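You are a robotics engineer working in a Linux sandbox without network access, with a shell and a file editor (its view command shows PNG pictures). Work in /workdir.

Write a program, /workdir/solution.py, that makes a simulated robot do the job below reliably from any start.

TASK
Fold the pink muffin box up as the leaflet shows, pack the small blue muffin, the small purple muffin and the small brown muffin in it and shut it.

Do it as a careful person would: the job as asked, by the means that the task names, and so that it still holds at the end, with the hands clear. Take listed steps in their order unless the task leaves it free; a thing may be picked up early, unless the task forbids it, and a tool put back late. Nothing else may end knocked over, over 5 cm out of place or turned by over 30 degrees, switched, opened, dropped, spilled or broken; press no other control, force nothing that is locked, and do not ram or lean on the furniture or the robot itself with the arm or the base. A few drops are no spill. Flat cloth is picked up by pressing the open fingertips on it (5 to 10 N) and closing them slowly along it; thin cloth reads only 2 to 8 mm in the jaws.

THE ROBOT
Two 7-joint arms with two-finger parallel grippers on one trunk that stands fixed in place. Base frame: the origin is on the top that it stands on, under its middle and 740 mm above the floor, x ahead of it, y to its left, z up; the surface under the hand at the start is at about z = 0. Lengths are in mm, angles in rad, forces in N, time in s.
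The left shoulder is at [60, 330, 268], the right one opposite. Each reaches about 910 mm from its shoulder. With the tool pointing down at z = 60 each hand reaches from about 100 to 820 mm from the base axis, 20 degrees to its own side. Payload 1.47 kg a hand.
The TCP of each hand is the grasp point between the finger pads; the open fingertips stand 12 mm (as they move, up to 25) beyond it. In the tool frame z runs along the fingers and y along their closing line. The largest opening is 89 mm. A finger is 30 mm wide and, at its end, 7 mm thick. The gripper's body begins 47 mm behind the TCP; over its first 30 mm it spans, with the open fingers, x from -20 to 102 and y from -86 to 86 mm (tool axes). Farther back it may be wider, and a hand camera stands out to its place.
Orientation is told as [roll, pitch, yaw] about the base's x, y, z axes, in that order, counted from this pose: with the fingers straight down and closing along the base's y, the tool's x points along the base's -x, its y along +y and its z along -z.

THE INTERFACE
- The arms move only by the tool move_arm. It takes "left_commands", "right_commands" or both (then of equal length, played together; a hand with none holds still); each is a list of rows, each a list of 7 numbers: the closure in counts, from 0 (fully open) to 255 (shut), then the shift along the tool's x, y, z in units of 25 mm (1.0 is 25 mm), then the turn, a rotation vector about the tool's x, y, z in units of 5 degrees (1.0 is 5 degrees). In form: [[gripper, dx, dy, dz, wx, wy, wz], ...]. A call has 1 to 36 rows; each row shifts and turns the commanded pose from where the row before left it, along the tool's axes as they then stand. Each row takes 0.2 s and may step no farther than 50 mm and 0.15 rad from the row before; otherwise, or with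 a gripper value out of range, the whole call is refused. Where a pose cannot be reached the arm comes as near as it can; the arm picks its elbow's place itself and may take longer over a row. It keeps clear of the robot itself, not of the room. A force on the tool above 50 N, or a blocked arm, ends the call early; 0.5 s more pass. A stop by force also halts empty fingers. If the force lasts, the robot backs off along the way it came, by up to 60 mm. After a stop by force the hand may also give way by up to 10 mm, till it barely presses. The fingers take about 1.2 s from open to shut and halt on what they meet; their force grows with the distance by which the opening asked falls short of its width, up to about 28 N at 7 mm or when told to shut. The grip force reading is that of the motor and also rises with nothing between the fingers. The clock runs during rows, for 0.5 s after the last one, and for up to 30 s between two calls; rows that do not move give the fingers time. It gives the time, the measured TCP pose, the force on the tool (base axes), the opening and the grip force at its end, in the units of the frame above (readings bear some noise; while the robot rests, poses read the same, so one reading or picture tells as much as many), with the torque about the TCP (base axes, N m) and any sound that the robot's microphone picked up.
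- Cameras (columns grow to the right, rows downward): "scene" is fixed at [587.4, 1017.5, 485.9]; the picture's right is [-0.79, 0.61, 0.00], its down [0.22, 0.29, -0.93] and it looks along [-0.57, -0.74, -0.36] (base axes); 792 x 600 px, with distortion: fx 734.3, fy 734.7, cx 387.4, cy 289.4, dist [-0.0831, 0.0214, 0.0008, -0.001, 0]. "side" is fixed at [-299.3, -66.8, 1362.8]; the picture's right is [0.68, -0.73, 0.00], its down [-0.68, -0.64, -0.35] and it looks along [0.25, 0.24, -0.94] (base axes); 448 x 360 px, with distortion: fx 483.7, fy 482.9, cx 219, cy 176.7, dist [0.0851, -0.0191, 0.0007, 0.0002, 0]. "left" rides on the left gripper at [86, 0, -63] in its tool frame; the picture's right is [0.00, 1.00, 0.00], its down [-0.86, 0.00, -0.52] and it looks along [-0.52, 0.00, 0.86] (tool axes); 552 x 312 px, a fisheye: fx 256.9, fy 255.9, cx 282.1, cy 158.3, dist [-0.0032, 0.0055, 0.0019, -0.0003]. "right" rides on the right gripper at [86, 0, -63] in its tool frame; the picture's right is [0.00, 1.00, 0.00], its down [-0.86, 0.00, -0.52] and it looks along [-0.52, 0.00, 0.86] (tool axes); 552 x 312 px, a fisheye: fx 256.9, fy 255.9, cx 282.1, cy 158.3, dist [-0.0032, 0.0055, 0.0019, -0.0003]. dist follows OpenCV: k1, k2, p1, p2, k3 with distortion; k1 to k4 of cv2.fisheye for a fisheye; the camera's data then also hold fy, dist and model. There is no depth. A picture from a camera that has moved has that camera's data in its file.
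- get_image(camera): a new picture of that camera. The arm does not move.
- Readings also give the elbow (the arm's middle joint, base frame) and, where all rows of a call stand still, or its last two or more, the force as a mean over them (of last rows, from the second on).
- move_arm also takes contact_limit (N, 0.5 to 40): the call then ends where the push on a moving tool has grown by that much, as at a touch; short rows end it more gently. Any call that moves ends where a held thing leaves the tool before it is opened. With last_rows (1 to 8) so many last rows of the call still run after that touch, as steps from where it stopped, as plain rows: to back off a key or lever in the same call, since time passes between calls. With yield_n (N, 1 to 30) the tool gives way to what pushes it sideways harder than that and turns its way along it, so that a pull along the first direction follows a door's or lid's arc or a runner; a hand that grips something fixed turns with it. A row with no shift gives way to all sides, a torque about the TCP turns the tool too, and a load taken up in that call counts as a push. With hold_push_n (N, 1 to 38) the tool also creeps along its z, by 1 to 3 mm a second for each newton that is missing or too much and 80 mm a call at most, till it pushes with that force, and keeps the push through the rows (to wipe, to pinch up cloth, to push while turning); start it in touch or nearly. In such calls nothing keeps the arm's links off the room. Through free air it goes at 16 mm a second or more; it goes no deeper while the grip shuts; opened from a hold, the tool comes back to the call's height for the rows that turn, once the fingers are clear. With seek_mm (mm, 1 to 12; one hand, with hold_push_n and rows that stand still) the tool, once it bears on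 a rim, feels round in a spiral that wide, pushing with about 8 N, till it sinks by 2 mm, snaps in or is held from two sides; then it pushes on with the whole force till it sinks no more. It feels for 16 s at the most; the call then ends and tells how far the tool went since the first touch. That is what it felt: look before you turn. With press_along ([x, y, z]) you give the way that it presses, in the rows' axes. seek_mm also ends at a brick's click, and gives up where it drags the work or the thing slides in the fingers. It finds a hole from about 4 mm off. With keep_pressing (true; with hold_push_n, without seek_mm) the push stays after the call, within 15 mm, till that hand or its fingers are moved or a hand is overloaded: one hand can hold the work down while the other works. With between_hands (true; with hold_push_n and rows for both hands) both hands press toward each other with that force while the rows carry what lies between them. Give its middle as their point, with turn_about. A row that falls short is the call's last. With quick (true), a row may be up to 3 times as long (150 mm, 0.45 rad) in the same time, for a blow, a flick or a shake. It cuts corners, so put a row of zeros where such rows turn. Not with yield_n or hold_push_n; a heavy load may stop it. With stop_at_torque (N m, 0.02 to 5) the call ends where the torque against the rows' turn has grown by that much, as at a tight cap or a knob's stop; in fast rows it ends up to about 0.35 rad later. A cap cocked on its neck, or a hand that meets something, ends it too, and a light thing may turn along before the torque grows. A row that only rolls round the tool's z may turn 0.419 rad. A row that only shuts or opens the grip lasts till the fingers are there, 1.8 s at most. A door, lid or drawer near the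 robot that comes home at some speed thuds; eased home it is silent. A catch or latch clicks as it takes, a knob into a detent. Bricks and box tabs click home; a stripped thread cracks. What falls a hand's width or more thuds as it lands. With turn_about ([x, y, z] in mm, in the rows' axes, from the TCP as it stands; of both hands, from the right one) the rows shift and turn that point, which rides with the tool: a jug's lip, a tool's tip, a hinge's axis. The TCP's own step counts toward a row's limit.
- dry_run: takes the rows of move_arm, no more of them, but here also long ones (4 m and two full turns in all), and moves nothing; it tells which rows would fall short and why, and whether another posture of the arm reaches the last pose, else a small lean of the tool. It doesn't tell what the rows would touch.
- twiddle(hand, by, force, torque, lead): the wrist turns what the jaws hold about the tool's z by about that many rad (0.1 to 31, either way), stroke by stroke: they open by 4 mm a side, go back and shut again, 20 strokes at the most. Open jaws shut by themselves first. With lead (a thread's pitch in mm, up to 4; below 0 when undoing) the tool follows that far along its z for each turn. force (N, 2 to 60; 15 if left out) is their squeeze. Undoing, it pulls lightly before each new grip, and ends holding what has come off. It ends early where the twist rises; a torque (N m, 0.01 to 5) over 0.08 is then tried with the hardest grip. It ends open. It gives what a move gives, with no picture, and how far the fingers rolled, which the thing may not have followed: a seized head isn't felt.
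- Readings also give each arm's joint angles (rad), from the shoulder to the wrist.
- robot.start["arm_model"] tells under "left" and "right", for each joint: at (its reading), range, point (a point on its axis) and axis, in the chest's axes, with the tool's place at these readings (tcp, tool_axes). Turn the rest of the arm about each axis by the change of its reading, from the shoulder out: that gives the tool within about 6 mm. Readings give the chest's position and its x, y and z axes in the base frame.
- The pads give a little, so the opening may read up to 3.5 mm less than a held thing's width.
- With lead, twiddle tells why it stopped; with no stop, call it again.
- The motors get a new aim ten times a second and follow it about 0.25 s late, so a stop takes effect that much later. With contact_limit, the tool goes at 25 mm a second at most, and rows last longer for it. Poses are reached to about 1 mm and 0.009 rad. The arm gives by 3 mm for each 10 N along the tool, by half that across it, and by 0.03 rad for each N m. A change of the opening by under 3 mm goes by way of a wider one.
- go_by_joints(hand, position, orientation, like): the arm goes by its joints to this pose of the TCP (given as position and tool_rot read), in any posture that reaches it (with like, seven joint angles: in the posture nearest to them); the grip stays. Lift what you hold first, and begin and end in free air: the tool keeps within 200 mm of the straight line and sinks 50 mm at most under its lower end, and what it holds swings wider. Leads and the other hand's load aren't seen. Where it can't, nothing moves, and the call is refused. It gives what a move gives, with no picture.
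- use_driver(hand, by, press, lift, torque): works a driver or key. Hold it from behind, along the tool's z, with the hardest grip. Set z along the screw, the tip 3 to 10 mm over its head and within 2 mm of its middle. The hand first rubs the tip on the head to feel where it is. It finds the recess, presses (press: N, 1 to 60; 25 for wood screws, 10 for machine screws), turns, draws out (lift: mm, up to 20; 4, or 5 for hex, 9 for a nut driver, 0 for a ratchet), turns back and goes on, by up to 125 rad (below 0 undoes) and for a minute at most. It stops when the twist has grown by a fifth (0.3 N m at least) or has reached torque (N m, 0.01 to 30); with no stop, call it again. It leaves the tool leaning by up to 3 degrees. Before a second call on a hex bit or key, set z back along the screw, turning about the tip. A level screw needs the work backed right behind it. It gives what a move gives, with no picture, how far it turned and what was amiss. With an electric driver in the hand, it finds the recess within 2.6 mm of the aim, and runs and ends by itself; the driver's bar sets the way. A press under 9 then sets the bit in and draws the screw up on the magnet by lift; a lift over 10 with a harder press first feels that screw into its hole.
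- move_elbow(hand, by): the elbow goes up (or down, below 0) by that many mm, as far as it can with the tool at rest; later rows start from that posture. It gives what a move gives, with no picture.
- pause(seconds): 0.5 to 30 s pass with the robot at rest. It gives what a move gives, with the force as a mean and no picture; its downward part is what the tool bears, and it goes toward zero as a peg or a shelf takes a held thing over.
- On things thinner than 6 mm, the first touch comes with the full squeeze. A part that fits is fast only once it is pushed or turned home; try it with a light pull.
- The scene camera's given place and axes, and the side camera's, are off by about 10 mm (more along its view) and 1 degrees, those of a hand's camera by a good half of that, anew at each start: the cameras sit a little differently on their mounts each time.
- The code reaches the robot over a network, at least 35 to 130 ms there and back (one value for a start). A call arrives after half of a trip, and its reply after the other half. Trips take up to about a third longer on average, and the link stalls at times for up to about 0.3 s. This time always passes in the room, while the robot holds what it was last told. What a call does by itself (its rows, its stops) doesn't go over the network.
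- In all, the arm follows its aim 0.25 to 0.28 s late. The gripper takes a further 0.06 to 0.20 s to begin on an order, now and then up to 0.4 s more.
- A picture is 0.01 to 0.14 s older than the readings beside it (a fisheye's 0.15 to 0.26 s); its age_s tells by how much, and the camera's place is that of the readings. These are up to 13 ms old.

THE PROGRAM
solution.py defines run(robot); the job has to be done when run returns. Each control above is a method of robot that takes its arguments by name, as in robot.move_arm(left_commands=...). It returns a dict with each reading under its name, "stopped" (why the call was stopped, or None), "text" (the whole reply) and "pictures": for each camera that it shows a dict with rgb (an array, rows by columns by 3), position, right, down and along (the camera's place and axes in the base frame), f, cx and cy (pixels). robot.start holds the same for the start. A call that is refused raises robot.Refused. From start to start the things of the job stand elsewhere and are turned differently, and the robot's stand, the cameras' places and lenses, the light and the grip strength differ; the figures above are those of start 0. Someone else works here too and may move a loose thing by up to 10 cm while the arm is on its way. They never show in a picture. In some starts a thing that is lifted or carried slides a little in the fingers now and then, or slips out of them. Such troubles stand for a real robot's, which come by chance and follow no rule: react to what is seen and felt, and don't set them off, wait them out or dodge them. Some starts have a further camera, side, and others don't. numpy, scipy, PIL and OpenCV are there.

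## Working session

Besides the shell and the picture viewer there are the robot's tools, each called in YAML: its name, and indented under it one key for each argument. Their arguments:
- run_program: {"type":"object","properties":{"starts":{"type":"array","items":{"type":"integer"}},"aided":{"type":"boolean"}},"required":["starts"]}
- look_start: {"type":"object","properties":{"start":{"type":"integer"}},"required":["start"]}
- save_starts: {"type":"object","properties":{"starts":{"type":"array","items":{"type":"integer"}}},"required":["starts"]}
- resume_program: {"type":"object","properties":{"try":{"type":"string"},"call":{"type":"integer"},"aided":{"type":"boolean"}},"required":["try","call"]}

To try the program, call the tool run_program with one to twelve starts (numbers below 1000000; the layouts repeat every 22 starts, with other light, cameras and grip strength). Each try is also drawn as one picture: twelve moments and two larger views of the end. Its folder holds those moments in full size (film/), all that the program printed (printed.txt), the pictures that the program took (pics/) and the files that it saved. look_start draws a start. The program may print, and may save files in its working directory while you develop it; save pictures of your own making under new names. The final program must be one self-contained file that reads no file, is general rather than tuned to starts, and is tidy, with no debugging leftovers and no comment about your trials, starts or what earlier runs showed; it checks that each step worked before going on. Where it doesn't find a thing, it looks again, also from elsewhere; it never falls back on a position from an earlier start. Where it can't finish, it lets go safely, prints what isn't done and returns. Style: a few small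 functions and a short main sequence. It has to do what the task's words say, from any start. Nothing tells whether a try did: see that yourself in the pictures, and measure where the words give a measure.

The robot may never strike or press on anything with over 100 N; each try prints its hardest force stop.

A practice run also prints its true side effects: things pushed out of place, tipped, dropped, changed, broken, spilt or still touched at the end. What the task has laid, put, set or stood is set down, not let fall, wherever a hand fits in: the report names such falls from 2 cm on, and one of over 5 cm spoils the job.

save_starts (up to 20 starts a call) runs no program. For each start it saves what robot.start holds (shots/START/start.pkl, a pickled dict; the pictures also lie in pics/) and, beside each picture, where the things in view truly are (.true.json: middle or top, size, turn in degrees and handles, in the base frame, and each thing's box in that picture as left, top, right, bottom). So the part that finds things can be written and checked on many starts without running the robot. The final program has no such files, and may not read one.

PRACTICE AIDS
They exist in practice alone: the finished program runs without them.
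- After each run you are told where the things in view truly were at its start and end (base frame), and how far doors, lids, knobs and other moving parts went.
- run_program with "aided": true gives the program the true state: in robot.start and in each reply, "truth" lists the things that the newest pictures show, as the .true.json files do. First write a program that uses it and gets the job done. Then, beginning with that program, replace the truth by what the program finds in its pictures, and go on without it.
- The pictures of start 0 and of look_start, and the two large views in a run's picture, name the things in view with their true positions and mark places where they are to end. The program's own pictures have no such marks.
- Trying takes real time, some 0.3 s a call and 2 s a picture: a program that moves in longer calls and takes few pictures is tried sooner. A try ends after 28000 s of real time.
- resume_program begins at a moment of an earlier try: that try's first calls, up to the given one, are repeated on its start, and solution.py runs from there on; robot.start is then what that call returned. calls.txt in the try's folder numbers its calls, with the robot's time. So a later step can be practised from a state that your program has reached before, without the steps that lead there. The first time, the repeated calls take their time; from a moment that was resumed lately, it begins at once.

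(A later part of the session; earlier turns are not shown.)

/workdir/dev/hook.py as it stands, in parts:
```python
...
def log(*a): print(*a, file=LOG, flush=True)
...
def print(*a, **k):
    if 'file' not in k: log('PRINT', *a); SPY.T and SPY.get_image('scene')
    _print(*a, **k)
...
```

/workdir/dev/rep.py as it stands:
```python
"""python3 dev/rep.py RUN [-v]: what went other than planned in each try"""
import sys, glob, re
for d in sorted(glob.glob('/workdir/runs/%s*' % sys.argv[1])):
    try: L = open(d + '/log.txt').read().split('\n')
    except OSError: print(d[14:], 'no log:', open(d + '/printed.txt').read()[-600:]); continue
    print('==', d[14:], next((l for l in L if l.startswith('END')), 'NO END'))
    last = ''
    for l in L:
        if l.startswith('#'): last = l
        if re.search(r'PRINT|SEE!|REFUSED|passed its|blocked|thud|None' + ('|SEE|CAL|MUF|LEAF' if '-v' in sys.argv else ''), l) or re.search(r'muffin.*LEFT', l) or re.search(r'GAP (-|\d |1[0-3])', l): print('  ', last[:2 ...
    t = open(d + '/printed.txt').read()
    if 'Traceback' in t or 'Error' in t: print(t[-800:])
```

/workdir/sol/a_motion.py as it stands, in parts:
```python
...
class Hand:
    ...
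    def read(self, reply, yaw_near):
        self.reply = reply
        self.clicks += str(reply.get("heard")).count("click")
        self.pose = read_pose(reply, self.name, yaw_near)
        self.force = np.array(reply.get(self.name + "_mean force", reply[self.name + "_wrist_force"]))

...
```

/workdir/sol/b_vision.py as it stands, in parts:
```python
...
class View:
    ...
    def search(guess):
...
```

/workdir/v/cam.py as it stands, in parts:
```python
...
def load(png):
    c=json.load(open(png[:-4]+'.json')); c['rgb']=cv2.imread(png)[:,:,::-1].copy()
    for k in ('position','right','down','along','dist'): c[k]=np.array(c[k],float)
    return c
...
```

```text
truly, at the end (base frame, mm): pink muffin box middle [193.0, -81.0, 2.0], turned 178.0 degrees; small blue muffin middle [192.0, -116.0, 20.0], turned -145.0 degrees; pink muffin box inside top [193.0, -83.0, 3.0], turned 178.0 degrees; small purple muffin middle [159.0, -55.0, 20.0], turned 14.0 degrees; small brown muffin middle [222.0, -60.0, 20.0], turned 85.0 degrees; box leaflet middle [422.0, -224.0, 133.0], turned -100.0 degrees; pink muffin box left back ear middle [238.0, -161.0, 27.0], turned to 90.1 degrees (shut 90.0, open 0.0); pink muffin box lid middle [193.0, -88.0, 50.0], turned to 94.2 degrees (shut 90.0, open 0.0); pink muffin box back wall middle [190.0, -164.0, 27.0], turned to 87.7 degrees (shut 90.0, open 0.0); pink muffin box left lid wing middle [265.0, -88.0, 30.0], turned to 88.7 degrees (shut 90.0, open 0.0); pink muffin box left side middle [269.0, -84.0, 27.0], turned to 90.1 degrees (shut 90.0, open 0.0); pink muffin box right back ear middle [142.0, -157.0, 27.0], turned to 90.2 degrees (shut 90.0, open 0.0); pink muffin box wall top middle [196.0, -3.0, 53.0], turned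 to 87.2 degrees (shut 90.0, open 0.0); pink muffin box right lid wing middle [121.0, -83.0, 30.0], turned to 89.3 degrees (shut 90.0, open 0.0); pink muffin box left front ear middle [243.0, -5.0, 27.0], turned to 89.6 degrees (shut 90.0, open 0.0); long platter middle [282.0, 156.0, 6.0], turned 108.0 degrees
truly, parts that move: pink muffin box left side turns from 90 (shut) to 0 (open) degrees: -0 at the start, -0 to 160.4 on the way, 90.1 at the end; pink muffin box left front ear turns from 90 (shut) to 0 (open) degrees: -0 at the start, -75.9 to 171.4 on the way, 89.6 at the end; pink muffin box left back ear turns from 90 (shut) to 0 (open) degrees: 0 at the start, -75.9 to 168.8 on the way, 90.1 at the end; pink muffin box front wall turns from 90 (shut) to 0 (open) degrees: -0 at the start, -0.1 to 90.5 on the way, 89.4 at the end; pink muffin box left lid wing turns from 90 (shut) to 0 (open) degrees: 0 at the start, 0 to 168.9 on the way, 88.7 at the end; pink muffin box back wall turns from 90 (shut) to 0 (open) degrees: -0 at the start, -2.5 to 90.5 on the way, 87.7 at the end; pink muffin box wall top turns from 90 (shut) to 0 (open) degrees: -0 at the start, -0.4 to 89.7 on the way, 87.2 at the end; pink muffin box inner wall turns from 90 (shut) to 0 (open) degrees: 0 at the start, 0 to 154.5 on the way, 92 at the end
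The box is folded, packed and shut.

start 35: the program ran to its end; ended at 856 s after 441 calls; force stops 0; side effects: none; picture: runs/055_start35/film.png
truly, at the start (base frame, mm): pink muffin box middle [144.0, 139.0, 2.0], turned 172.0 degrees; small blue muffin middle [68.0, 481.0, 21.0], turned 110.0 degrees; pink muffin box inside top [144.0, 137.0, 3.0], turned 172.0 degrees; small purple muffin middle [148.0, 519.0, 21.0], turned -180.0 degrees; small brown muffin middle [233.0, 542.0, 21.0], turned -110.0 degrees; box leaflet middle [384.0, 42.0, 133.0], turned -89.0 degrees; pink muffin box left side middle [245.0, 124.0, 2.0], turned to -0.0 degrees (shut 90.0, open 0.0); pink muffin box left back ear middle [230.0, 19.0, 2.0], turned to 0.0 degrees (shut 90.0, open 0.0); pink muffin box left front ear middle [261.0, 231.0, 2.0], turned to -0.0 degrees (shut 90.0, open 0.0); pink muffin box left lid wing middle [204.0, -85.0, 2.0], turned to 0.0 degrees (shut 90.0, open 0.0); pink muffin box back wall middle [129.0, 33.0, 2.0], turned to -0.0 degrees (shut 90.0, open 0.0); pink muffin box front wall middle [160.0, 245.0, 2.0], turned to -0.0 degrees (shut 90.0, open 0.0); folded blue t-shirt middle [292.0, 871.0, 31.0], turned -89.0 degrees; long platter middle [149.0, 516.0, 6.0], turned -70.0 degrees; pink muffin box wall top middle [164.0, 274.0, 2.0], turned to -0.0 degrees (shut 90.0, open 0.0); pink muffin box lid middle [114.0, -68.0, 2.0], turned to 0.0 degrees (shut 90.0, open 0.0)
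truly, at the end (base frame, mm): pink muffin box middle [188.0, 191.0, 2.0], turned 178.0 degrees; pink muffin box inside top [188.0, 189.0, 3.0], turned 178.0 degrees; box leaflet middle [386.0, 42.0, 133.0], turned -88.0 degrees; pink muffin box left back ear middle [233.0, 111.0, 27.0], turned to 89.5 degrees (shut 90.0, open 0.0); pink muffin box back wall middle [185.0, 109.0, 27.0], turned to 87.6 degrees (shut 90.0, open 0.0); pink muffin box lid middle [188.0, 184.0, 51.0], turned to 93.8 degrees (shut 90.0, open 0.0); pink muffin box left lid wing middle [260.0, 185.0, 31.0], turned to 90.4 degrees (shut 90.0, open 0.0); pink muffin box left side middle [264.0, 189.0, 27.0], turned to 90.2 degrees (shut 90.0, open 0.0); pink muffin box right back ear middle [137.0, 114.0, 27.0], turned to 89.6 degrees (shut 90.0, open 0.0); pink muffin box wall top middle [190.0, 270.0, 53.0], turned to 87.8 degrees (shut 90.0, open 0.0); pink muffin box right lid wing middle [116.0, 189.0, 31.0], turned to 90.8 degrees (shut 90.0, open 0.0); pink muffin box left front ear middle [238.0, 268.0, 27.0], turned to 89.6 degrees (shut 90.0, open 0.0); pink muffin box right side middle [111.0, 194.0, 27.0], turned to 89.5 degrees (shut 90.0, open 0.0); pink muffin box lid flap middle [190.0, 261.0, 28.0], turned to 85.9 degrees (shut 90.0, open 0.0); pink muffin box inner wall middle [190.0, 266.0, 28.0], turned to 91.4 degrees (shut 90.0, open 0.0); pink muffin box front wall middle [191.0, 273.0, 27.0], turned to 89.4 degrees (shut 90.0, open 0.0)
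truly, parts that move: pink muffin box left side turns from 90 (shut) to 0 (open) degrees: -0 at the start, -0 to 159 on the way, 90.2 at the end; pink muffin box left back ear turns from 90 (shut) to 0 (open) degrees: 0 at the start, -70.7 to 169.8 on the way, 89.5 at the end; pink muffin box left front ear turns from 90 (shut) to 0 (open) degrees: -0 at the start, -70.8 to 170 on the way, 89.6 at the end; pink muffin box left lid wing turns from 90 (shut) to 0 (open) degrees: 0 at the start, 0 to 171.8 on the way, 90.4 at the end; pink muffin box back wall turns from 90 (shut) to 0 (open) degrees: -0 at the start, -2.4 to 90.5 on the way, 87.6 at the end; pink muffin box front wall turns from 90 (shut) to 0 (open) degrees: -0 at the start, -0.1 to 90.6 on the way, 89.4 at the end; pink muffin box wall top turns from 90 (shut) to 0 (open) degrees: -0 at the start, -0.3 to 90 on the way, 87.8 at the end; pink muffin box lid turns from 90 (shut) to 0 (open) degrees: 0 at the start, -0.7 to 93.9 on the way, 93.8 at the end
The box is folded, packed and shut.

start 37: the program ran to its end; ended at 912 s after 477 calls; force stops 0; side effects: none; picture: runs/055_start37/film.png
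truly, at the start (base frame, mm): pink muffin box middle [144.0, -157.0, 2.0], turned 177.0 degrees; small blue muffin middle [239.0, 170.0, 21.0], turned 163.0 degrees; pink muffin box inside top [144.0, -159.0, 3.0], turned 177.0 degrees; small purple muffin middle [256.0, 257.0, 21.0], turned -127.0 degrees; small brown muffin middle [289.0, 339.0, 21.0], turned -57.0 degrees; box leaflet middle [408.0, -190.0, 133.0], turned -91.0 degrees; pink muffin box left front ear middle [252.0, -55.0, 2.0], turned to -0.0 degrees (shut 90.0, open 0.0); pink muffin box left side middle [247.0, -162.0, 2.0], turned to -0.0 degrees (shut 90.0, open 0.0); long platter middle [260.0, 256.0, 6.0], turned -17.0 degrees; pink muffin box left back ear middle [241.0, -269.0, 2.0], turned to 0.0 degrees (shut 90.0, open 0.0); pink muffin box front wall middle [150.0, -50.0, 2.0], turned to -0.0 degrees (shut 90.0, open 0.0); pink muffin box wall top middle [151.0, -21.0, 2.0], turned to -0.0 degrees (shut 90.0, open 0.0); pink muffin box inner wall middle [153.0, 7.0, 2.0], turned to 0.0 degrees (shut 90.0, open 0.0); folded blue t-shirt middle [292.0, 621.0, 31.0], turned -89.0 degrees; pink muffin box back wall middle [139.0, -264.0, 2.0], turned to -0.0 degrees (shut 90.0, open 0.0); folded navy t-shirt middle [295.0, 625.0, 10.0], turned -91.0 degrees
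truly, at the end (base frame, mm): pink muffin box middle [212.0, -20.0, 2.0], turned 180.0 degrees; small blue muffin middle [215.0, -47.0, 20.0], turned 95.0 degrees; pink muffin box inside top [212.0, -22.0, 3.0], turned 180.0 degrees; small purple muffin middle [244.0, 1.0, 20.0], turned -108.0 degrees; small brown muffin middle [179.0, 2.0, 20.0], turned -61.0 degrees; box leaflet middle [413.0, -192.0, 133.0], turned -92.0 degrees; pink muffin box left back ear middle [260.0, -98.0, 27.0], turned to 90.0 degrees (shut 90.0, open 0.0); pink muffin box back wall middle [212.0, -102.0, 27.0], turned to 88.4 degrees (shut 90.0, open 0.0); pink muffin box lid middle [212.0, -26.0, 51.0], turned to 92.8 degrees (shut 90.0, open 0.0); long platter middle [259.0, 266.0, 6.0], turned -17.0 degrees; pink muffin box left lid wing middle [284.0, -24.0, 31.0], turned to 91.5 degrees (shut 90.0, open 0.0); pink muffin box right back ear middle [164.0, -98.0, 27.0], turned to 89.7 degrees (shut 90.0, open 0.0); pink muffin box left side middle [289.0, -20.0, 27.0], turned to 89.7 degrees (shut 90.0, open 0.0); pink muffin box wall top middle [212.0, 58.0, 53.0], turned to 87.5 degrees (shut 90.0, open 0.0); pink muffin box right side middle [136.0, -20.0, 27.0], turned to 89.4 degrees (shut 90.0, open 0.0); pink muffin box left front ear middle [260.0, 58.0, 27.0], turned to 89.6 degrees (shut 90.0, open 0.0)
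truly, parts that move: pink muffin box left front ear turns from 90 (shut) to 0 (open) degrees: -0 at the start, -75.9 to 171.7 on the way, 89.6 at the end; pink muffin box left side turns from 90 (shut) to 0 (open) degrees: -0 at the start, -0 to 160.4 on the way, 89.7 at the end; pink muffin box left back ear turns from 90 (shut) to 0 (open) degrees: 0 at the start, -75.9 to 169.3 on the way, 90 at the end; pink muffin box front wall turns from 90 (shut) to 0 (open) degrees: -0 at the start, -0.1 to 90.5 on the way, 89.4 at the end; pink muffin box wall top turns from 90 (shut) to 0 (open) degrees: -0 at the start, -0.4 to 89.9 on the way, 87.5 at the end; pink muffin box inner wall turns from 90 (shut) to 0 (open) degrees: 0 at the start, 0 to 147.5 on the way, 91.7 at the end; pink muffin box back wall turns from 90 (shut) to 0 (open) degrees: -0 at the start, -1.9 to 90.5 on the way, 88.4 at the end; pink muffin box right front ear turns from 90 (shut) to 0 (open) degrees: -0 at the start, -76.8 to 169.5 on the way, 89.6 at the end
The box is folded, packed and shut.

start 38: the program ran to its end; ended at 907 s after 463 calls; force stops 0; side effects: none; picture: runs/055_start38/film.png
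truly, at the start (base frame, mm): pink muffin box middle [122.0, -170.0, 2.0], turned 166.0 degrees; small blue muffin middle [221.0, 131.0, 21.0], turned -175.0 degrees; pink muffin box inside top [122.0, -172.0, 3.0], turned 166.0 degrees; small purple muffin middle [206.0, 219.0, 21.0], turned -105.0 degrees; small brown muffin middle [206.0, 307.0, 21.0], turned -35.0 degrees; box leaflet middle [388.0, -193.0, 133.0], turned -85.0 degrees; long platter middle [210.0, 219.0, 6.0], turned 5.0 degrees; pink muffin box left front ear middle [248.0, -92.0, 2.0], turned to -0.0 degrees (shut 90.0, open 0.0); pink muffin box left side middle [221.0, -196.0, 2.0], turned to -0.0 degrees (shut 90.0, open 0.0); pink muffin box wall top middle [156.0, -38.0, 2.0], turned to -0.0 degrees (shut 90.0, open 0.0); pink muffin box inner wall middle [164.0, -11.0, 2.0], turned to 0.0 degrees (shut 90.0, open 0.0); pink muffin box front wall middle [149.0, -66.0, 2.0], turned to -0.0 degrees (shut 90.0, open 0.0); pink muffin box left back ear middle [194.0, -299.0, 2.0], turned to 0.0 degrees (shut 90.0, open 0.0)
truly, at the end (base frame, mm): pink muffin box middle [182.0, -72.0, 2.0], turned 180.0 degrees; small blue muffin middle [181.0, -106.0, 20.0], turned 115.0 degrees; pink muffin box inside top [182.0, -74.0, 3.0], turned 180.0 degrees; box leaflet middle [394.0, -192.0, 133.0], turned -85.0 degrees; pink muffin box left back ear middle [230.0, -151.0, 27.0], turned to 89.5 degrees (shut 90.0, open 0.0); pink muffin box lid middle [182.0, -79.0, 51.0], turned to 93.3 degrees (shut 90.0, open 0.0); pink muffin box back wall middle [182.0, -155.0, 27.0], turned to 87.6 degrees (shut 90.0, open 0.0); pink muffin box left lid wing middle [255.0, -76.0, 32.0], turned to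 87.9 degrees (shut 90.0, open 0.0); pink muffin box left side middle [259.0, -72.0, 27.0], turned to 89.7 degrees (shut 90.0, open 0.0); pink muffin box right back ear middle [134.0, -150.0, 27.0], turned to 89.6 degrees (shut 90.0, open 0.0); pink muffin box wall top middle [183.0, 6.0, 53.0], turned to 87.7 degrees (shut 90.0, open 0.0); long platter middle [210.0, 219.0, 6.0], turned 5.0 degrees; pink muffin box right lid wing middle [110.0, -76.0, 32.0], turned to 88.4 degrees (shut 90.0, open 0.0); pink muffin box left front ear middle [230.0, 6.0, 27.0], turned to 89.6 degrees (shut 90.0, open 0.0); pink muffin box lid flap middle [183.0, -2.0, 29.0], turned to 86.5 degrees (shut 90.0, open 0.0); pink muffin box right side middle [106.0, -72.0, 27.0], turned to 89.4 degrees (shut 90.0, open 0.0)
truly, parts that move: pink muffin box left front ear turns from 90 (shut) to 0 (open) degrees: -0 at the start, -72.5 to 169.3 on the way, 89.6 at the end; pink muffin box left side turns from 90 (shut) to 0 (open) degrees: -0 at the start, -0 to 159.4 on the way, 89.7 at the end; pink muffin box wall top turns from 90 (shut) to 0 (open) degrees: -0 at the start, -0.3 to 90.3 on the way, 87.7 at the end; pink muffin box inner wall turns from 90 (shut) to 0 (open) degrees: 0 at the start, 0 to 140.3 on the way, 91.4 at the end; pink muffin box front wall turns from 90 (shut) to 0 (open) degrees: -0 at the start, -0.1 to 90.5 on the way, 89.4 at the end; pink muffin box left back ear turns from 90 (shut) to 0 (open) degrees: 0 at the start, -72.5 to 169 on the way, 89.5 at the end; pink muffin box right front ear turns from 90 (shut) to 0 (open) degrees: -0 at the start, -74.5 to 169.3 on the way, 89.6 at the end; pink muffin box back wall turns from 90 (shut) to 0 (open)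 degrees: -0 at the start, -1.9 to 90.5 on the way, 87.6 at the end
The box is folded, packed and shut.
```

```bash
cd /workdir && python3 dev/rep.py 055 | grep -v "see_blank\|find_things\|calibrate_camera" | cut -c1-190
```

```text
== 055_start23 END 866.6
   #448 see_leaflet pic lef PRINT The box is folded, packed and shut.
== 055_start24 END 846.2
   #273 seat R[199.3 14.8 0   GAP 13 [341.2  16.8  84.    0. ] [330.9  15.6  91.8   0. ] row 17
    #431 park_right R[ 415.5 -161.6 117.3] w0 row 7: the arm was blocked (forearm on something outside) | the right forearm leant on something, up to 309 N
   #431 park_right R[ 415.5 PRINT Stopped: the right hand was stopped in row 7 (right hand): the arm was blocked (forearm on something outside); the commanded pose is now the measured one. N
== 055_start25 END 552.2
    #213 pull_front_wall_up L[333.3 -38.5 80.2] w40 row 1: the force on the tool passed its limit at 50 N (the readings are from after the stop) | B(332,-133 y1.0) BW0 FW27 I
   #213 pull_front_wall_up  PRINT Again: the left hand was stopped in row 1 (right hand): the force on the tool passed its limit at 50 N (the readings are from after the stop); the commanded
   #222 fold pic left |   SEE! [ 333.  -130.1    0.5] err [-0.   2.9 -0.5] q0.95 {'front wall': '32/27', 'wall top': '-0/68', 'inner wall': '90/10'}
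   #235 roll_inner_wall L[3 PRINT Again: the inner wall did not go down
   #244 fold pic left |   SEE! [ 331.9 -127.     0.2] err [-0.1  1.   0.2] q0.98 {'front wall': '56/51', 'wall top': '29/77', 'inner wall': '100/34'}
   #257 roll_inner_wall L[3 PRINT Again: the inner wall did not go down
   #267 fold pic left |   SEE! [ 332.9 -124.4   -0.2] err [ 0.9  2.6 -0.2] q0.97 {'front wall': '57/51', 'wall top': '29/76', 'inner wall': '100/35'}
   #280 roll_inner_wall L[3 PRINT Again: the inner wall did not go down
   #290 fold pic left |   SEE! [ 332.3 -122.3   -0.2] err [-0.7  1.7 -0.2] q0.98 {'front wall': '58/51', 'wall top': '30/75', 'inner wall': '100/37', 'far wing': '8/0'}
   #290 fold pic left | PRINT Stopped: these creases do not stay folded: front wall, wall top, inner wall, far side, near side. Not done: fold front, fold lid flaps, raise back wall, pack mu
== 055_start26 END 910.7
   #375 pick_muffin L[ 98.2 PRINT Again: a finger came down on something beside the brown muffin
   #478 see_leaflet pic lef PRINT The box is folded, packed and shut.
== 055_start28 END 821.9
   #423 pick_muffin pic lef PRINT Again: the blue muffin is not where it was
   #449 survey_muffins pic  PRINT Stopped: not all muffins are to be seen. Not done: pack muffins, shut lid, put leaflet back
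== 055_start29 END 582.0
   #220 roll_inner_wall L[3 PRINT Again: the inner wall did not go down
   #229 fold pic left |   SEE! [ 332.5 -126.     0.1] err [-1.5  1.   0.1] q0.98 {'front wall': '58/50', 'wall top': '30/77', 'inner wall': '100/34'}
   #242 roll_inner_wall L[3 PRINT Again: the inner wall did not go down
   #252 fold pic left |   SEE! [ 333.4 -123.2   -0.1] err [-0.6 -0.2 -0.1] q0.97 {'front wall': '57/50', 'wall top': '29/76', 'inner wall': '100/36'}
   #265 roll_inner_wall L[3 PRINT Again: the inner wall did not go down
   #274 fold pic left |   SEE! [ 332.6 -120.5   -0.3] err [-1.4  0.5 -0.3] q0.98 {'front wall': '58/52', 'wall top': '30/76', 'inner wall': '100/36'}
   #287 roll_inner_wall L[3 PRINT Again: the inner wall did not go down
   #297 fold pic left |   SEE! [ 331.4 -118.7   -0.1] err [-1.6  0.3 -0.1] q0.98 {'front wall': '58/52', 'wall top': '30/75', 'inner wall': '100/37'}
   #297 fold pic left | PRINT Stopped: these creases do not stay folded: front wall, wall top, inner wall, far side, near side. Not done: fold front, fold lid flaps, raise back wall, pack mu
== 055_start30 END 1013.6
   #266 fold pic left |   SEE! [ 341.8 -145.9    1.6] err [-0.2  1.1  0.6] q0.99 {'wall top': '29/39', 'inner wall': '100/77', 'far wing': '8/0'}
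   #364 lift_panel R[ 257.3   GAP 13 [ 401.8 -200.1   84.2    0. ] [ 391.  -201.4   91.8    0. ] row 19
   #538 see_leaflet pic rig PRINT The box is folded, packed and shut.
== 055_start31 END 60.1
   #11 push_leaflet R[269.7 PRINT Again: the right hand cannot reach its place
   #18 see_leaflet pic righ   LEAF None
   #21 push_leaflet R[263.1 PRINT Again: the right hand cannot reach its place
   #28 see_leaflet pic righ   LEAF None
   #31 push_leaflet R[265.8 PRINT Again: the right hand cannot reach its place
   #38 see_leaflet pic righ PRINT Stopped: the leaflet does not make room. Not done: make room, calibrate camera, fold sides, fold ears, fold front, fold lid flaps, raise back wall, pack muf
== 055_start34 END 925.8
   #149 fold pic left |   SEE! [ 334.5 -131.2    1.2] err [-1.5 -0.2  0.2] q0.97 {'far wing': '8/0'}
   #298 seat R[ 273.5 -237.   GAP 13 [ 411.1 -234.1   84.4    0. ] [ 400.6 -237.9   91.9    0. ] row 14
   #379 fold pic left |   SEE! [399.6 -23.    0.5] err [-1.4 -1.  -0.5] q1.00 {'flap': '63/68'}
   #382 pack_muffins pic le   SEE! [399.7 -22.9   0.5] err [-1.3 -0.9 -0.5] q1.00 {'flap': '63/68'}
   #398 pack_muffins pic le   SEE! [399.3 -22.8   0.5] err [-2.7 -0.8 -0.5] q1.00 {'flap': '62/68'}
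   #415 pack_muffins pic le   SEE! [400.7 -22.8   0.6] err [-1.3 -0.8 -0.4] q1.00 {'flap': '62/68'}
   #431 pack_muffins pic le   SEE! [400.1 -24.    0.6] err [-1.9 -2.  -0.4] q0.99 {'wall top': '108/88'}
   #471 see_leaflet pic rig PRINT The box is folded, packed and shut.
== 055_start35 END 853.6
   #164 fold pic left |   SEE! [330.5  -6.5   0.6] err [-1.5  1.5 -0.4] q0.99 {'far wing': '7/0'}
   #229 carry pic left |   SEE! [333.2 230.8  -0.2] err [-0.8  1.8 -0.2] q1.00 {'far wing': '8/0'}
   #341 fold pic left |   SEE! [327.9 229.8  -0.3] err [-2.1 -0.2 -0.3] q0.94 {'flap': '51/67'}
   #344 pack_muffins pic le   SEE! [328.1 230.6  -0.2] err [-1.9  0.6 -0.2] q1.00 {'flap': '62/67'}
   #362 pack_muffins pic le   SEE! [328.2 230.5  -0.1] err [-1.8  0.5 -0.1] q1.00 {'flap': '61/67'}
   #380 pack_muffins pic le   SEE! [328.3 230.1  -0.3] err [-1.7  0.1 -0.3] q1.00 {'flap': '62/67'}
   #440 see_leaflet pic lef PRINT The box is folded, packed and shut.
== 055_start37 END 910.6
   #476 see_leaflet pic rig PRINT The box is folded, packed and shut.
== 055_start38 END 905.7
   #462 see_leaflet pic rig PRINT The box is folded, packed and shut.
```

```bash
cd /workdir && for s in 25 29; do echo == $s; n=$(grep -n "fold_front" runs/055_start$s/log.txt | head -1 | cut -d: -f1); sed -n "$((n+5)),$((n+36))p" runs/055_start$s/log.txt | cut -c1-150; done
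```

```text
== 25
#190 hold_down R[ 334.8 -189.6 6.4] w0 F[-2 -4 29] |
#191 lift_panel L[334.8 80.4 5. ] w0 |
#192 lift_panel L[332.8 80.6 1.7] w0 |
#193 lift_panel L[333.3 80.4 0.8] w0 |
#194 seat L[332.2 73.8 -0.2] w0 row 9: TOUCH |
#195 seat L[333.5 70.2 1.1] w0 F[ 1 1 -1] |
#196 seat L[332.2 71.2 0. ] w0 |
#197 seat L[332.2 70.3 0.9] w0 row 4: TOUCH |
#198 seat L[332.3 70. 1.5] w0 F[0 8 0] |
#199 swing L[332.5 57.8 35.2] w0 F[-1 8 2] | B(333,-134 y1.0) IW16 WT23
#200 lift_panel L[332.8 80.8 2.7] w0 | IW2 WT6
#201 seat L[333.1 69.6 2.7] w0 row 13: TOUCH | B(333,-133 y1.0) IW0
#202 seat L[332.8 69.6 3.2] w0 F[0 6 0] |
#203 swing L[332.8 61.8 26.7] w0 F[0 8 3] | B(333,-134 y1.0) IW13 WT20
#204 lift_panel L[333.7 34.5 35. ] w0 F[0 2 0] | FW9 IW25 WT33
#205 fold_panel L[333.6 76.1 38.7] w0 | FW0 IW9 WT13
#206 fold_panel L[332. 73.4 24.3] w0 |
#207 fold_panel L[333.5 -27.6 11.8] w0 F[0 3 4] | IW19 LFE100 RFE100 WT148
#208 fold_panel L[332. 34.9 46.1] w0 | IW10 LFE91 RFE91 WT76
#209 fold_panel L[332.3 51.6 109.5] w0 |
#210 pull_front_wall_up L[332.2 5.8 27.6] w44 |
#211 pull_front_wall_up L[333.6 2.1 28.4] w3 F[ 0 -5 0] | B(333,-133 y1.0) FW3 IW15 WT71
#212 pull_front_wall_up L[334.2 -36.7 79.8] w3 F[ 2 3 -1] | B(333,-133 y1.0 t3) BW4 FW60 IW3 WT44
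#213 pull_front_wall_up L[333.3 -38.5 80.2] w40 row 1: the force on the tool passed its limit at 50 N (the readings are from after the stop) | B(332,-
PRINT Again: the left hand was stopped in row 1 (right hand): the force on the tool passed its limit at 50 N (the readings are from after the stop); t
#214 print pic scene | B(333,-133 y1.0)
#215 let_go R[ 335. -189. 7.2] w0 F[-1 -1 3] |
  GAP 17 [ 323.8 -152.5  241.     0. ] [ 326.3 -168.3  235.1    0. ] row 5
#216 rise R[ 332.6 -188.5 129.6] w0 |
  GAP 18 [ 323.8 -152.5  241.     0. ] [ 325.1 -169.3  234.7    0. ] row 0
#217 let_go L[333.4 -38.9 82. ] w54 |
#218 rise L[333.6 -39.2 131.1] w54 |
== 29
#192 hold_down R[ 332.4 -189.4 6.5] w0 F[-2 -6 28] |
#193 lift_panel L[332. 81.7 4.8] w0 |
#194 lift_panel L[332.1 80.7 1.7] w0 |
#195 lift_panel L[331.9 79.8 0.8] w0 |
#196 seat L[331.6 71.9 0.2] w0 row 10: TOUCH | B(333,-131 y1.0)
#197 seat L[331.3 71.8 1.2] w0 F[0 8 1] |
#198 swing L[331.2 60.9 34.8] w0 F[-2 8 2] | B(333,-132 y1.0) IW16 WT21
#199 lift_panel L[331.4 79.6 3.7] w0 | B(333,-131 y1.0) IW0 WT5
#200 seat L[331.6 71.7 2.9] w0 row 10: TOUCH |
#201 seat L[331.6 71.6 2.7] w0 F[0 6 1] |
#202 swing L[331.5 64.8 27.4] w0 F[-2 7 2] | FW2 IW12 WT18
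#203 lift_panel L[331.7 35.4 34.3] w0 F[0 3 2] | FW12 IW24 WT32
#204 fold_panel L[331.4 77.8 38.1] w0 | FW0 IW8 WT11
#205 fold_panel L[331.5 74.6 24.1] w0 |
#206 fold_panel L[332.7 -25.3 11.4] w0 F[0 4 4] | B(334,-133 y1.0) IW17 LFE100 RFE100 WT148
#207 fold_panel L[331.5 37.9 45.3] w0 | IW10 LFE91 RFE91 WT77
#208 fold_panel L[332.2 53.8 110.4] w0 |
#209 pull_front_wall_up L[331.9 7.1 26.5] w44 |
#210 pull_front_wall_up L[332.2 4.3 28.4] w3 F[ 0 -5 0] | B(334,-131 y1.0) FW3 IW15 WT70
#211 pull_front_wall_up L[332.8 -35.8 79.3] w3 F[ 1 3 -1] | B(334,-130 y1.0 t3) BW3 FW62 IW3 WT43
#212 pull_front_wall_up L[332. -37.7 80.2] w40 | B(334,-130 y1.0) BW0 FW28 IW9 WT69
#213 pull_front_wall_up L[332.1 -6.7 115.4] w70 |
#214 roll_inner_wall L[347.4 -11.6 36.5] w76 |
#215 roll_inner_wall L[347.3 -70.4 69.4] w72 F[0 3 1] | FW85 RFE92
#216 roll_inner_wall L[346.7 -62.5 59.4] w48 F[0 2 1] | FW86 RS85 WT67
#217 roll_inner_wall L[346.8 -61.6 39. ] w31 F[-1 4 5] row 16: LEFT | FW89 IW19 LFE90 LS90 RFE90 RS90 WT97
#218 roll_inner_wall L[346.8 -60.8 37.3] w31 F[-2 1 4] | FW88 IW23 WT98
#219 roll_inner_wall L[348.1 -54.5 30.7] w17 F[-2 -4 9] | FW89 IW63 WT97
#220 roll_inner_wall L[348.2 -54.5 30.7] w17 F[-6 2 21] |
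PRINT Again: the inner wall did not go down
#221 print pic scene |
#222 let_go R[ 332.9 -187.4 6.5] w0 F[-2 -1 29] | WT96
```

```bash
cd /workdir && cat > dev/iw.py <<'E'
import sys,glob,re
for d in sorted(x for p in sys.argv[1:] for x in glob.glob('/workdir/runs/'+p+'*')):
    L=open(d+'/log.txt').read().split('\n'); 
    i=next((k for k,l in enumerate(L) if ' fold_front ' in l),None)
    if i is None: continue
    S={'IW':0,'WT':0,'FW':0}; out=[]; B=None
    for l in L[:i]:
        m=re.search(r'B\((\S+),(\S+) y',l)
        if m: B=float(m[2])
    for l in L[i:]:
        m=re.search(r'B\((\S+),(\S+) y',l)
        if m: B=float(m[2])
        ch=re.findall(r' (IW|WT|FW)(-?\d+)',l)
        for k,v in ch: S[k]=int(v)
        if not l.startswith('#'): continue
        w=l.split()[1]; m=re.search(r'L\[ *(\S+) +(\S+) +(\S+?) *\]',l)
        if w in('swing','lift_panel','fold_panel') and ch and m: out.append('%s(%.0f,%.0f)%d/%d/%d'%(w[0],float(m[2])-B,float(m[3]),S['FW'],S['WT'],S['IW']))
        if w=='pull_front_wall_up': break
    print(d[14:],' '.join(out))
E
python3 dev/iw.py 051 052 054 055
```

```text
051_start0 s(192,34)0/20/17 l(213,2)0/4/2 s(196,28)2/16/13 l(168,34)12/26/28 f(210,37)0/9/10 f(108,11)0/20/150 f(170,46)0/10/78
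051_start1 s(193,35)2/20/16 l(213,2)0/4/0 s(197,28)2/16/12 l(168,35)6/14/50 f(211,38)0/6/26 f(106,11)0/16/154 f(170,46)0/7/80
051_start12 s(193,34)2/21/15 l(212,3)0/5/0 s(198,26)2/16/10 l(167,35)8/15/47 f(209,38)0/6/24 f(106,12)0/16/153 f(169,46)0/7/80
051_start3 s(192,35)0/22/15 l(213,4)0/6/0 s(196,27)2/18/11 l(168,35)13/33/19 f(209,38)0/12/6 f(107,11)0/28/145 f(171,45)0/14/75
051_start5 s(194,32)2/17/15 l(211,3)0/2/0 s(198,27)3/13/10 l(168,45)0/3/71 f(211,38)0/4/33 f(107,11)0/14/154 f(167,45)0/3/81
051_start6 s(193,34)2/18/16 l(212,4)0/4/2 s(197,28)3/15/13 l(169,34)8/14/46 f(210,36)0/5/23 f(106,12)0/14/153 f(105,11)0/15/155 f(168,46)0/6/83
051_start7 s(193,34)0/21/15 l(211,3)0/5/0 s(197,28)2/18/11 l(168,35)10/28/31 f(210,37)0/10/12 f(107,12)0/22/147 f(170,46)0/10/77
051_start9 s(193,34)0/21/15 l(213,4)0/5/0 s(197,26)3/16/10 l(166,36)7/16/49 f(212,37)0/6/25 f(105,12)0/16/153 f(105,11)0/15/154 f(168,46)0/7/83
052_start0 s(194,34)2/19/15 l(212,3)0/4/0 s(198,28)3/15/11 l(169,35)10/16/42 f(211,38)0/5/19 f(106,11)0/16/154 f(170,44)0/6/80
052_start1 s(194,33)2/18/16 l(213,3)0/3/0 s(198,26)3/14/12 l(168,35)7/13/50 f(210,38)0/5/25 f(106,11)0/16/154 f(169,46)0/5/81
052_start12 s(192,35)0/22/15 l(210,4)0/5/0 s(196,27)2/18/12 l(168,35)13/33/20 f(210,38)0/12/6 f(106,11)0/26/146 f(169,45)0/13/76
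052_start5 s(193,35)0/22/16 l(212,2)0/5/0 s(196,28)2/19/12 l(168,35)14/32/20 f(210,36)0/12/6 f(107,13)0/26/142 f(107,11)0/25/147 f(170,46)0/13/78
052_start6 s(194,34)0/21/15 l(212,4)0/5/0 s(197,27)2/16/9 l(167,35)14/31/23 f(208,39)0/11/8 f(109,10)0/24/147 f(172,45)0/12/77
052_start9 s(193,34)2/20/16 l(212,4)0/4/0 s(198,27)2/16/11 l(167,35)8/14/49 f(211,38)0/6/26 f(105,12)0/15/153 f(105,11)0/15/154 f(168,45)0/7/84
054_start0 s(194,34)2/18/16 l(212,3)0/4/0 s(196,26)3/15/12 l(167,36)13/24/31 f(211,38)0/7/12 f(108,12)0/18/151 f(169,46)0/8/78
054_start5 s(193,34)2/20/15 l(211,4)0/4/0 s(197,28)2/17/10 l(167,36)8/15/49 f(210,37)0/6/25 f(106,12)0/16/152 f(105,10)0/18/154 f(170,45)0/7/83
055_start23 s(194,34)3/19/15 l(212,2)0/3/0 s(197,29)2/15/11 l(167,45)0/2/72 f(210,38)0/5/33 f(106,10)0/17/154 f(169,44)0/6/81
055_start24 s(194,33)3/18/15 l(210,4)0/2/0 s(197,26)2/13/10 l(167,45)0/0/73 f(209,38)0/4/34 f(106,12)0/13/154 f(106,11)0/15/155 f(170,47)0/5/84
055_start25 s(192,35)0/23/16 l(215,3)0/6/2 s(196,27)0/20/13 l(168,35)9/33/25 f(210,39)0/13/9 f(106,12)0/148/19 f(169,46)0/76/10
055_start26 s(193,34)2/20/15 l(214,5)0/4/0 s(197,26)2/16/10 l(167,36)10/22/37 f(210,38)0/7/15 f(108,12)0/16/152 f(170,46)0/8/78
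055_start28 s(194,33)0/20/15 l(213,3)0/4/0 s(197,28)3/16/10 l(168,35)6/14/50 f(209,39)0/6/26 f(106,12)0/16/153 f(105,11)0/16/154 f(169,46)0/7/83
055_start29 s(193,35)0/21/16 l(211,4)0/5/0 s(196,27)2/18/12 l(166,34)12/32/24 f(209,38)0/11/8 f(108,11)0/148/17 f(171,45)0/77/10
055_start30 s(193,34)0/22/16 l(213,3)0/5/0 s(197,27)2/18/12 l(169,36)13/33/19 f(211,38)0/12/6 f(108,10)0/26/147 f(170,44)0/13/77
055_start34 s(194,35)3/19/15 l(210,1)0/4/0 s(198,26)3/15/11 l(167,35)6/14/51 f(211,38)0/6/27 f(105,12)0/14/154 f(168,46)0/6/85
055_start35 s(193,34)2/19/15 l(215,4)0/4/0 s(198,27)4/14/9 l(168,35)10/18/40 f(210,38)0/6/17 f(106,11)0/17/153 f(169,46)0/8/80
055_start37 s(193,34)0/21/16 l(211,3)0/5/0 s(197,27)2/17/12 l(168,36)14/31/21 f(210,38)0/11/7 f(107,11)0/25/148 f(170,45)0/12/76
055_start38 s(192,35)0/24/15 l(213,2)0/6/0 s(195,27)2/20/12 l(167,36)13/37/16 f(209,37)0/14/4 f(107,12)0/31/140 f(169,46)0/15/73
```

```bash
cd /workdir && diff <(sed -n '/^def lift_panel/,/^def fold_beside/p' dev/sol052/c_fold.py) <(sed -n '/^def lift_panel/,/^def fold_beside/p' sol/c_fold.py); sed -n '/^def fold_front/,/^def /p' dev/sol052/c_fold.py; n=$(grep -n "pull_front" runs/055_start30/log.txt | head -1 | cut -d: -f1); sed -n "$((n-3)),$((n+60))p" runs/055_start30/log.txt | grep -v GAP | cut -c1-130
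```

```text
46,47c46,47
< def fold_panel(hand, crease, length, yaw, turn, top):
<     """Raise a panel and bend it far over, for it springs back by half."""
---
> def fold_panel(hand, crease, length, yaw, turn, top, now):
>     """Raise a panel, unless it stands up now, and bend it to the angle top, for it springs back by half."""
55c55,56
<     crease = lift_panel(hand, crease, length, yaw)
---
>     if now < 22:
>         crease = lift_panel(hand, crease, length, yaw)
75c76
< def fold_beside(left, right, box, side, u, v, length, top):
---
> def fold_beside(left, right, box, side, u, v, length, top, now):
def fold_front_ears(left, right, box):
    right.fly(box.pose(30, -150, 110, -270))
    right.hold_down(box, 30, -150, -270, 15)
    left.fly(box.pose(100, 110, 110, 90))
    fold_ear(left, box, 1, 1, 90)
    fold_ear(left, box, -1, 1, 90)
    right.rise()


def pull_front_wall_up(hand, crease):
def fold_front(left, right, box):
    left.fly(box.pose(0, 211, 110, 90))
    right.fly(box.pose(10, -65, 110, -270, (0, -18)))
    right.hold_down(box, 0, -58, -270, 29, brace=(0, 4), lean=(0, -18))
    crease = fold_panel(left, box.part(0, 139, 90), 50.5, 90, 180, 170).part(-57.5, 0)
    if VARIANT['pull']:
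        pull_front_wall_up(left, crease)
    else:
        left.fly(crease.pose(83, 0, 100, 90))
        lift_panel(left, crease, 60, 90)
        left.move(crease.pose(80, 0, 60, 90), crease.pose(80, 0, 110, 90))
        left.fly(crease.pose(60, 0, 110, 180))
    roll_inner_wall(left, crease.part(0, -15))
    lock_tabs(left, right, crease)


def carry(hand, box, goal):
#230 fold_panel L[330.4 -27.1 9.9] w0 F[0 2 3] | B(335,-135 y2.0) IW147 WT26
#231 fold_panel L[329.5 35.4 44.5] w0 | IW77 WT13
#232 fold_panel L[328.2 52.2 110.3] w0 |
#233 pull_front_wall_up L[329.4 7. 28.4] w44 |
#234 pull_front_wall_up L[330.3 5.4 28.1] w3 F[ 0 -2 0] | B(335,-134 y2.0) IW76 WT12
#235 pull_front_wall_up L[331. -37.2 78.1] w3 F[ 0 2 -1] | FW64 IW37 WT10
#236 pull_front_wall_up L[331.6 -39.8 79.1] w40 | FW29 IW67 WT13
#237 pull_front_wall_up L[330.4 -8.8 115.6] w70 |
#238 roll_inner_wall L[343.8 -12.4 35.3] w76 | B(335,-133 y2.0)
#239 roll_inner_wall L[348.4 -73. 69.6] w72 F[0 2 0] | FW85
#240 roll_inner_wall L[346.4 -65.5 59.3] w47 F[0 2 0] | FW86
#241 roll_inner_wall L[347.5 -64.6 36.2] w30 F[0 0 2] | FW89 IW111 RFE90 WT18
#242 roll_inner_wall L[347.3 -58.1 29.4] w18 F[-1 -7 8] | FW90 IW124 LFE90 RS86 WT35
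#243 roll_inner_wall L[347.2 -54.7 25.5] w10 F[-3 1 12] | FW91 IW123 LS88 RS87 WT54
#244 lock_tabs L[347.4 -54.9 26. ] w17 F[ 0 -2 2] | FW90 IW120 RS88 WT48
#245 lock_tabs L[347. -57.9 15.4] w17 F[ 1 -2 1] | IW123 WT46
#246 rise R[ 328.5 -190.8 89.3] w0 | IW122 RBE91 WT47
#247 lock_tabs R[ 266.8 -204.9 123.9] w0 |
#248 lock_tabs R[ 249.8 -115.3 109.1] w0 |
#249 touch_down R[282.7 -58.8 65.2] w0 |
#250 touch_down R[282.4 -58.2 59.6] w0 row 8: TOUCH |
#251 lock_tabs R[280.7 -58.4 58. ] w0 F[ 4 0 14] | IW121 WT49
#252 lock_tabs R[280.9 -56.6 55.5] w0 F[-1 -6 34] | B(334,-133 y2.0 t2) BW-2 FW89 IW100 WT73
#253 lock_tabs L[347. -55.3 15.1] w16 | B(335,-132 y2.0) BW0 WT72
#254 lock_tabs L[348.1 -55. 16.4] w16 F[-1 3 1] |
#255 lock_tabs L[348. -53.9 16.3] w13 F[ 2 -1 1] | FW90 IW105 WT70
#256 lock_tabs L[346.7 -54. 15.9] w15 F[0 3 1] | B(335,-132 y2.0 t2) BW-2
#257 lock_tabs L[346.8 -53.1 16. ] w10 F[0 2 1] | B(334,-132 y2.0) BW0 IW109
#258 lock_tabs L[346.9 -55.1 15.8] w15 F[-1 4 1] | BW-2
#259 lock_tabs R[ 339.5 -234. 125.6] w0 | B(333,-133 y2.0) BW0 IW119 WT54
#260 lock_tabs L[347.4 -59.6 16.1] w30 | B(334,-129 y2.0) FW88 IW103 WT52
#261 lock_tabs L[358.5 -71.8 45.2] w80 | B(342,-147 y1.0) FW52 IW77 RFE87 RS85 WT39
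#262 lock_tabs L[378.9 -60.7 117.8] w80 |
#263 park_right R[ 431.7 -433. 103.8] w0 |
#264 go_by_joints joints right [ 8. -8. -24. 143. -5. 45. -104.] -> [ -8. -8. -7. 143. -1. 44. -107.] |
#265 fold L[ 420.3 -133.1 215.2] w0 |
#266 fold pic left |
  SEE! [ 341.8 -145.9    1.6] err [-0.2  1.1  0.6] q0.99 {'wall top': '29/39', 'inner wall': '100/77', 'far wing': '8/0'}
#267 fold_front L[335.5 64.6 109.7] w0 |
#268 fold_front R[ 352.7 -210.7 110.3] w0 |
#269 touch_down R[ 344. -203.5 13.3] w0 F[0 0 2] |
#270 touch_down R[ 343.9 -204.6 7.2] w0 row 7: TOUCH |
#271 hold_down R[ 342.6 -206. 7.1] w0 F[ 3 2 10] | B(341,-148 y1.0)
#272 hold_down R[ 342.7 -205.7 6.5] w0 F[-4 -7 30] |
#273 fold_front L[336.6 25.5 130.3] w0 | B(341,-147 y1.0)
#274 roll_inner_wall L[355.4 -26.2 37.6] w76 |
#275 roll_inner_wall L[354.3 -86.7 68.3] w72 F[0 2 0] | FW85 IW72 RFE91 RS84 WT38
#276 roll_inner_wall L[353.2 -78.1 58. ] w47 |
#277 roll_inner_wall L[354.7 -77.2 36.5] w30 | B(342,-147 y1.0) FW87 IW87 RFE89 RS85 WT44
#278 roll_inner_wall L[354.5 -68.4 27.9] w10 F[ 0 -5 5] | FW90 IW120 RFE90 RS88 WT58
#279 roll_inner_wall L[355. -68.1 26.9] w10 F[-3 2 13] | IW119 WT60
#280 lock_tabs L[355. -68.6 26.7] w16 F[ 0 -2 0] | IW111 WT58
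#281 lock_tabs L[354.2 -69.1 12.2] w16 | B(342,-146 y1.0) IW118 WT56
#282 rise R[ 337.9 -203.8 89.8] w0 | B(342,-144 y1.0) IW116
#283 lock_tabs R[ 273.3 -216.7 124.4] w0 | B(342,-145 y1.0)
#284 lock_tabs R[ 255.2 -128.3 109.9] w0 |
#285 touch_down R[290.3 -68.1 66.5] w0 | B(342,-144 y2.0)
#286 touch_down R[290.1 -71.3 58.9] w0 row 8: TOUCH |
#287 lock_tabs R[288.6 -72.2 56.2] w0 F[ 6 0 14] | B(341,-145 y2.0) FW89 IW101 WT71
#288 lock_tabs R[288.6 -70.5 55.7] w0 F[-2 -7 35] | B(341,-144 y2.0 t2) BW-2 IW99 WT73
#289 lock_tabs L[353.9 -66.2 12.4] w16 F[ 0 -1 -5] | B(342,-143 y2.0) BW0 IW100
#290 lock_tabs L[354.2 -66.1 12.6] w16 F[-3 4 0] |
#291 lock_tabs L[354.4 -64.5 12.8] w12 F[-1 3 0] | FW90 IW107 WT70
#292 lock_tabs L[355. -66.6 13.3] w16 F[-2 5 -3] | BW-2 IW108
```

```bash
cd /workdir && cat > dev/elb.py <<'E'
import sys,pickle,numpy as np,glob
def recs(d):
    f=open(d+'/rec.pkl','rb')
    while True:
        try: yield pickle.load(f)
        except EOFError: return
if __name__=='__main__':
    d=glob.glob('/workdir/runs/'+sys.argv[1])[0]; a,b=map(int,sys.argv[2:4]); h=sys.argv[4]
    tags={int(l.split()[0][1:]):l.split()[1] for l in open(d+'/log.txt') if l.startswith('#')}; last=None
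    for n,r in recs(d):
        if a<=n<=b and h+'_elbow' in r:
            q=np.degrees(r[h+'_joint angles']).round().astype(int)
            if last is None or abs(q-last).max()>3: print(n,tags[n],np.round(r[h+'_position']).astype(int),q,np.round(r[h+'_elbow']).astype(int)); last=q
E
python3 dev/elb.py 055_start24 340 432 right; echo; python3 dev/elb.py 055_start23 400 432 right
```

```text
340 raise_back_wall [335 -58 114] [ 24  -6  21 144   3  42  42] [  69 -308  563]
341 raise_back_wall [329 -57  32] [ 24   8  20 147  -6  27  50] [ 131 -278  551]
343 raise_back_wall [332 -15 146] [ 30   7  25 122 -14  66  62] [ 119 -270  552]
345 raise_back_wall [331   2 200] [ 31   6  26 114 -12  76  61] [ 114 -270  558]
346 get_behind_lid [ 334 -108  197] [ 25 -21  14 143   6  58  34] [   2 -345  558]
347 get_behind_lid [329 -48  48] [ 47   3  -4 152  84  24 -36] [ 108 -284  556]
348 sweep_lid [330 157 192] [ 46  12  14 112   5  46  56] [ 125 -245  544]
349 sweep_lid [331 -10 135] [ 42  -9   4 149  40  28  12] [  60 -325  568]
350 raise_back_wall [332 -90 194] [ 35 -19   6 141   2  57  39] [  20 -350  563]
352 park_right [ 431 -254  130] [ 22  -9 -11 144  -2  45  13] [  67 -337  564]
413 get_behind_lid [ 332 -106  192] [ 33 -20   6 144   3  57  36] [  10 -354  564]
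414 get_behind_lid [336 -36  96] [ 55  -6 -13 153  62  24 -14] [  83 -318  567]
415 sweep_lid [331 193 179] [ 59  17   2 107   9  43  54] [ 127 -213  537]
416 lower [331 227 143] [ 59  24   3 105  11  36  53] [ 142 -185  516]
417 shut_lid [331 150  79] [ 36  20  25 129  46  10  14] [ 164 -225  524]
418 lower [332 171  70] [  6  59  74 106 105 -35 -70] [ 314 -252  406]
422 lower [332 172  68] [ 14  64  74  94 110 -48 -77] [ 311 -218  385]
424 lower [330 174  64] [ 21  67  73  84 112 -58 -81] [ 298 -184  368]
426 lower [330 174  61] [ 25  69  72  78 113 -62 -83] [ 291 -167  358]
427 shut_lid [331 176  59] [ 33  73  71  65 114 -72 -88] [ 272 -131  338]
429 shut_lid [330 169  62] [ 20  67  73  85 112 -58 -81] [ 302 -186  368]
430 rise [331 168 163] [ 21  62  80  77 118 -68 -86] [ 287 -188  400]
431 park_right [ 415 -164  142] [ -35   55   90  116  123  -71 -107] [ 285 -427  438]

400 swing_to [ 430 -251  129] [ 22  -9 -10 144  -2  45  14] [  66 -337  566]
410 get_behind_lid [ 333 -104  194] [ 32 -20   7 143   3  57  37] [  13 -351  560]
411 get_behind_lid [335 -38  96] [ 55  -6 -12 153  62  23 -14] [  80 -319  566]
412 sweep_lid [337 193 176] [ 58  18   3 107  10  43  54] [ 130 -212  528]
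413 lower [335 224 141] [ 58  24   4 105  11  36  53] [ 145 -186  514]
414 shut_lid [335 150  80] [ 36  20  25 129  44  10  16] [ 163 -226  528]
415 lower [335 170  71] [ 33  26  31 125  61   6  -1] [ 186 -218  514]
419 lower [336 174  70] [ 50  24  11 123  39  14  23] [ 156 -197  516]
421 lower [335 174  64] [ 60  25   1 119  26  21  37] [ 144 -182  511]
423 lower [335 174  62] [ 63  26  -2 117  21  25  42] [ 146 -179  508]
424 shut_lid [335 176  60] [ 67  28  -7 111  14  34  50] [ 139 -161  502]
426 shut_lid [335 168  62] [ 59  24   1 120  25  21  37] [ 144 -184  514]
427 rise [335 169 163] [ 61  13  -3 117  18  35  45] [ 118 -226  543]
428 park_right [ 428 -254  133] [ 38 -11 -26 144  -7  45  17] [  68 -353  565]
429 go_by_joints [ 428 -254  132] [ 15 -10  -3 145  -1  45  12] [  64 -333  567]
```

```bash
cd /workdir && grep -n "" runs/055_start28/log.txt | sed -n '/#35[5-9] pack/,$p' | cut -d: -f2- | grep -v "GAP\|joints" | cut -c1-150 | head -100
```

```text
(no output)
```

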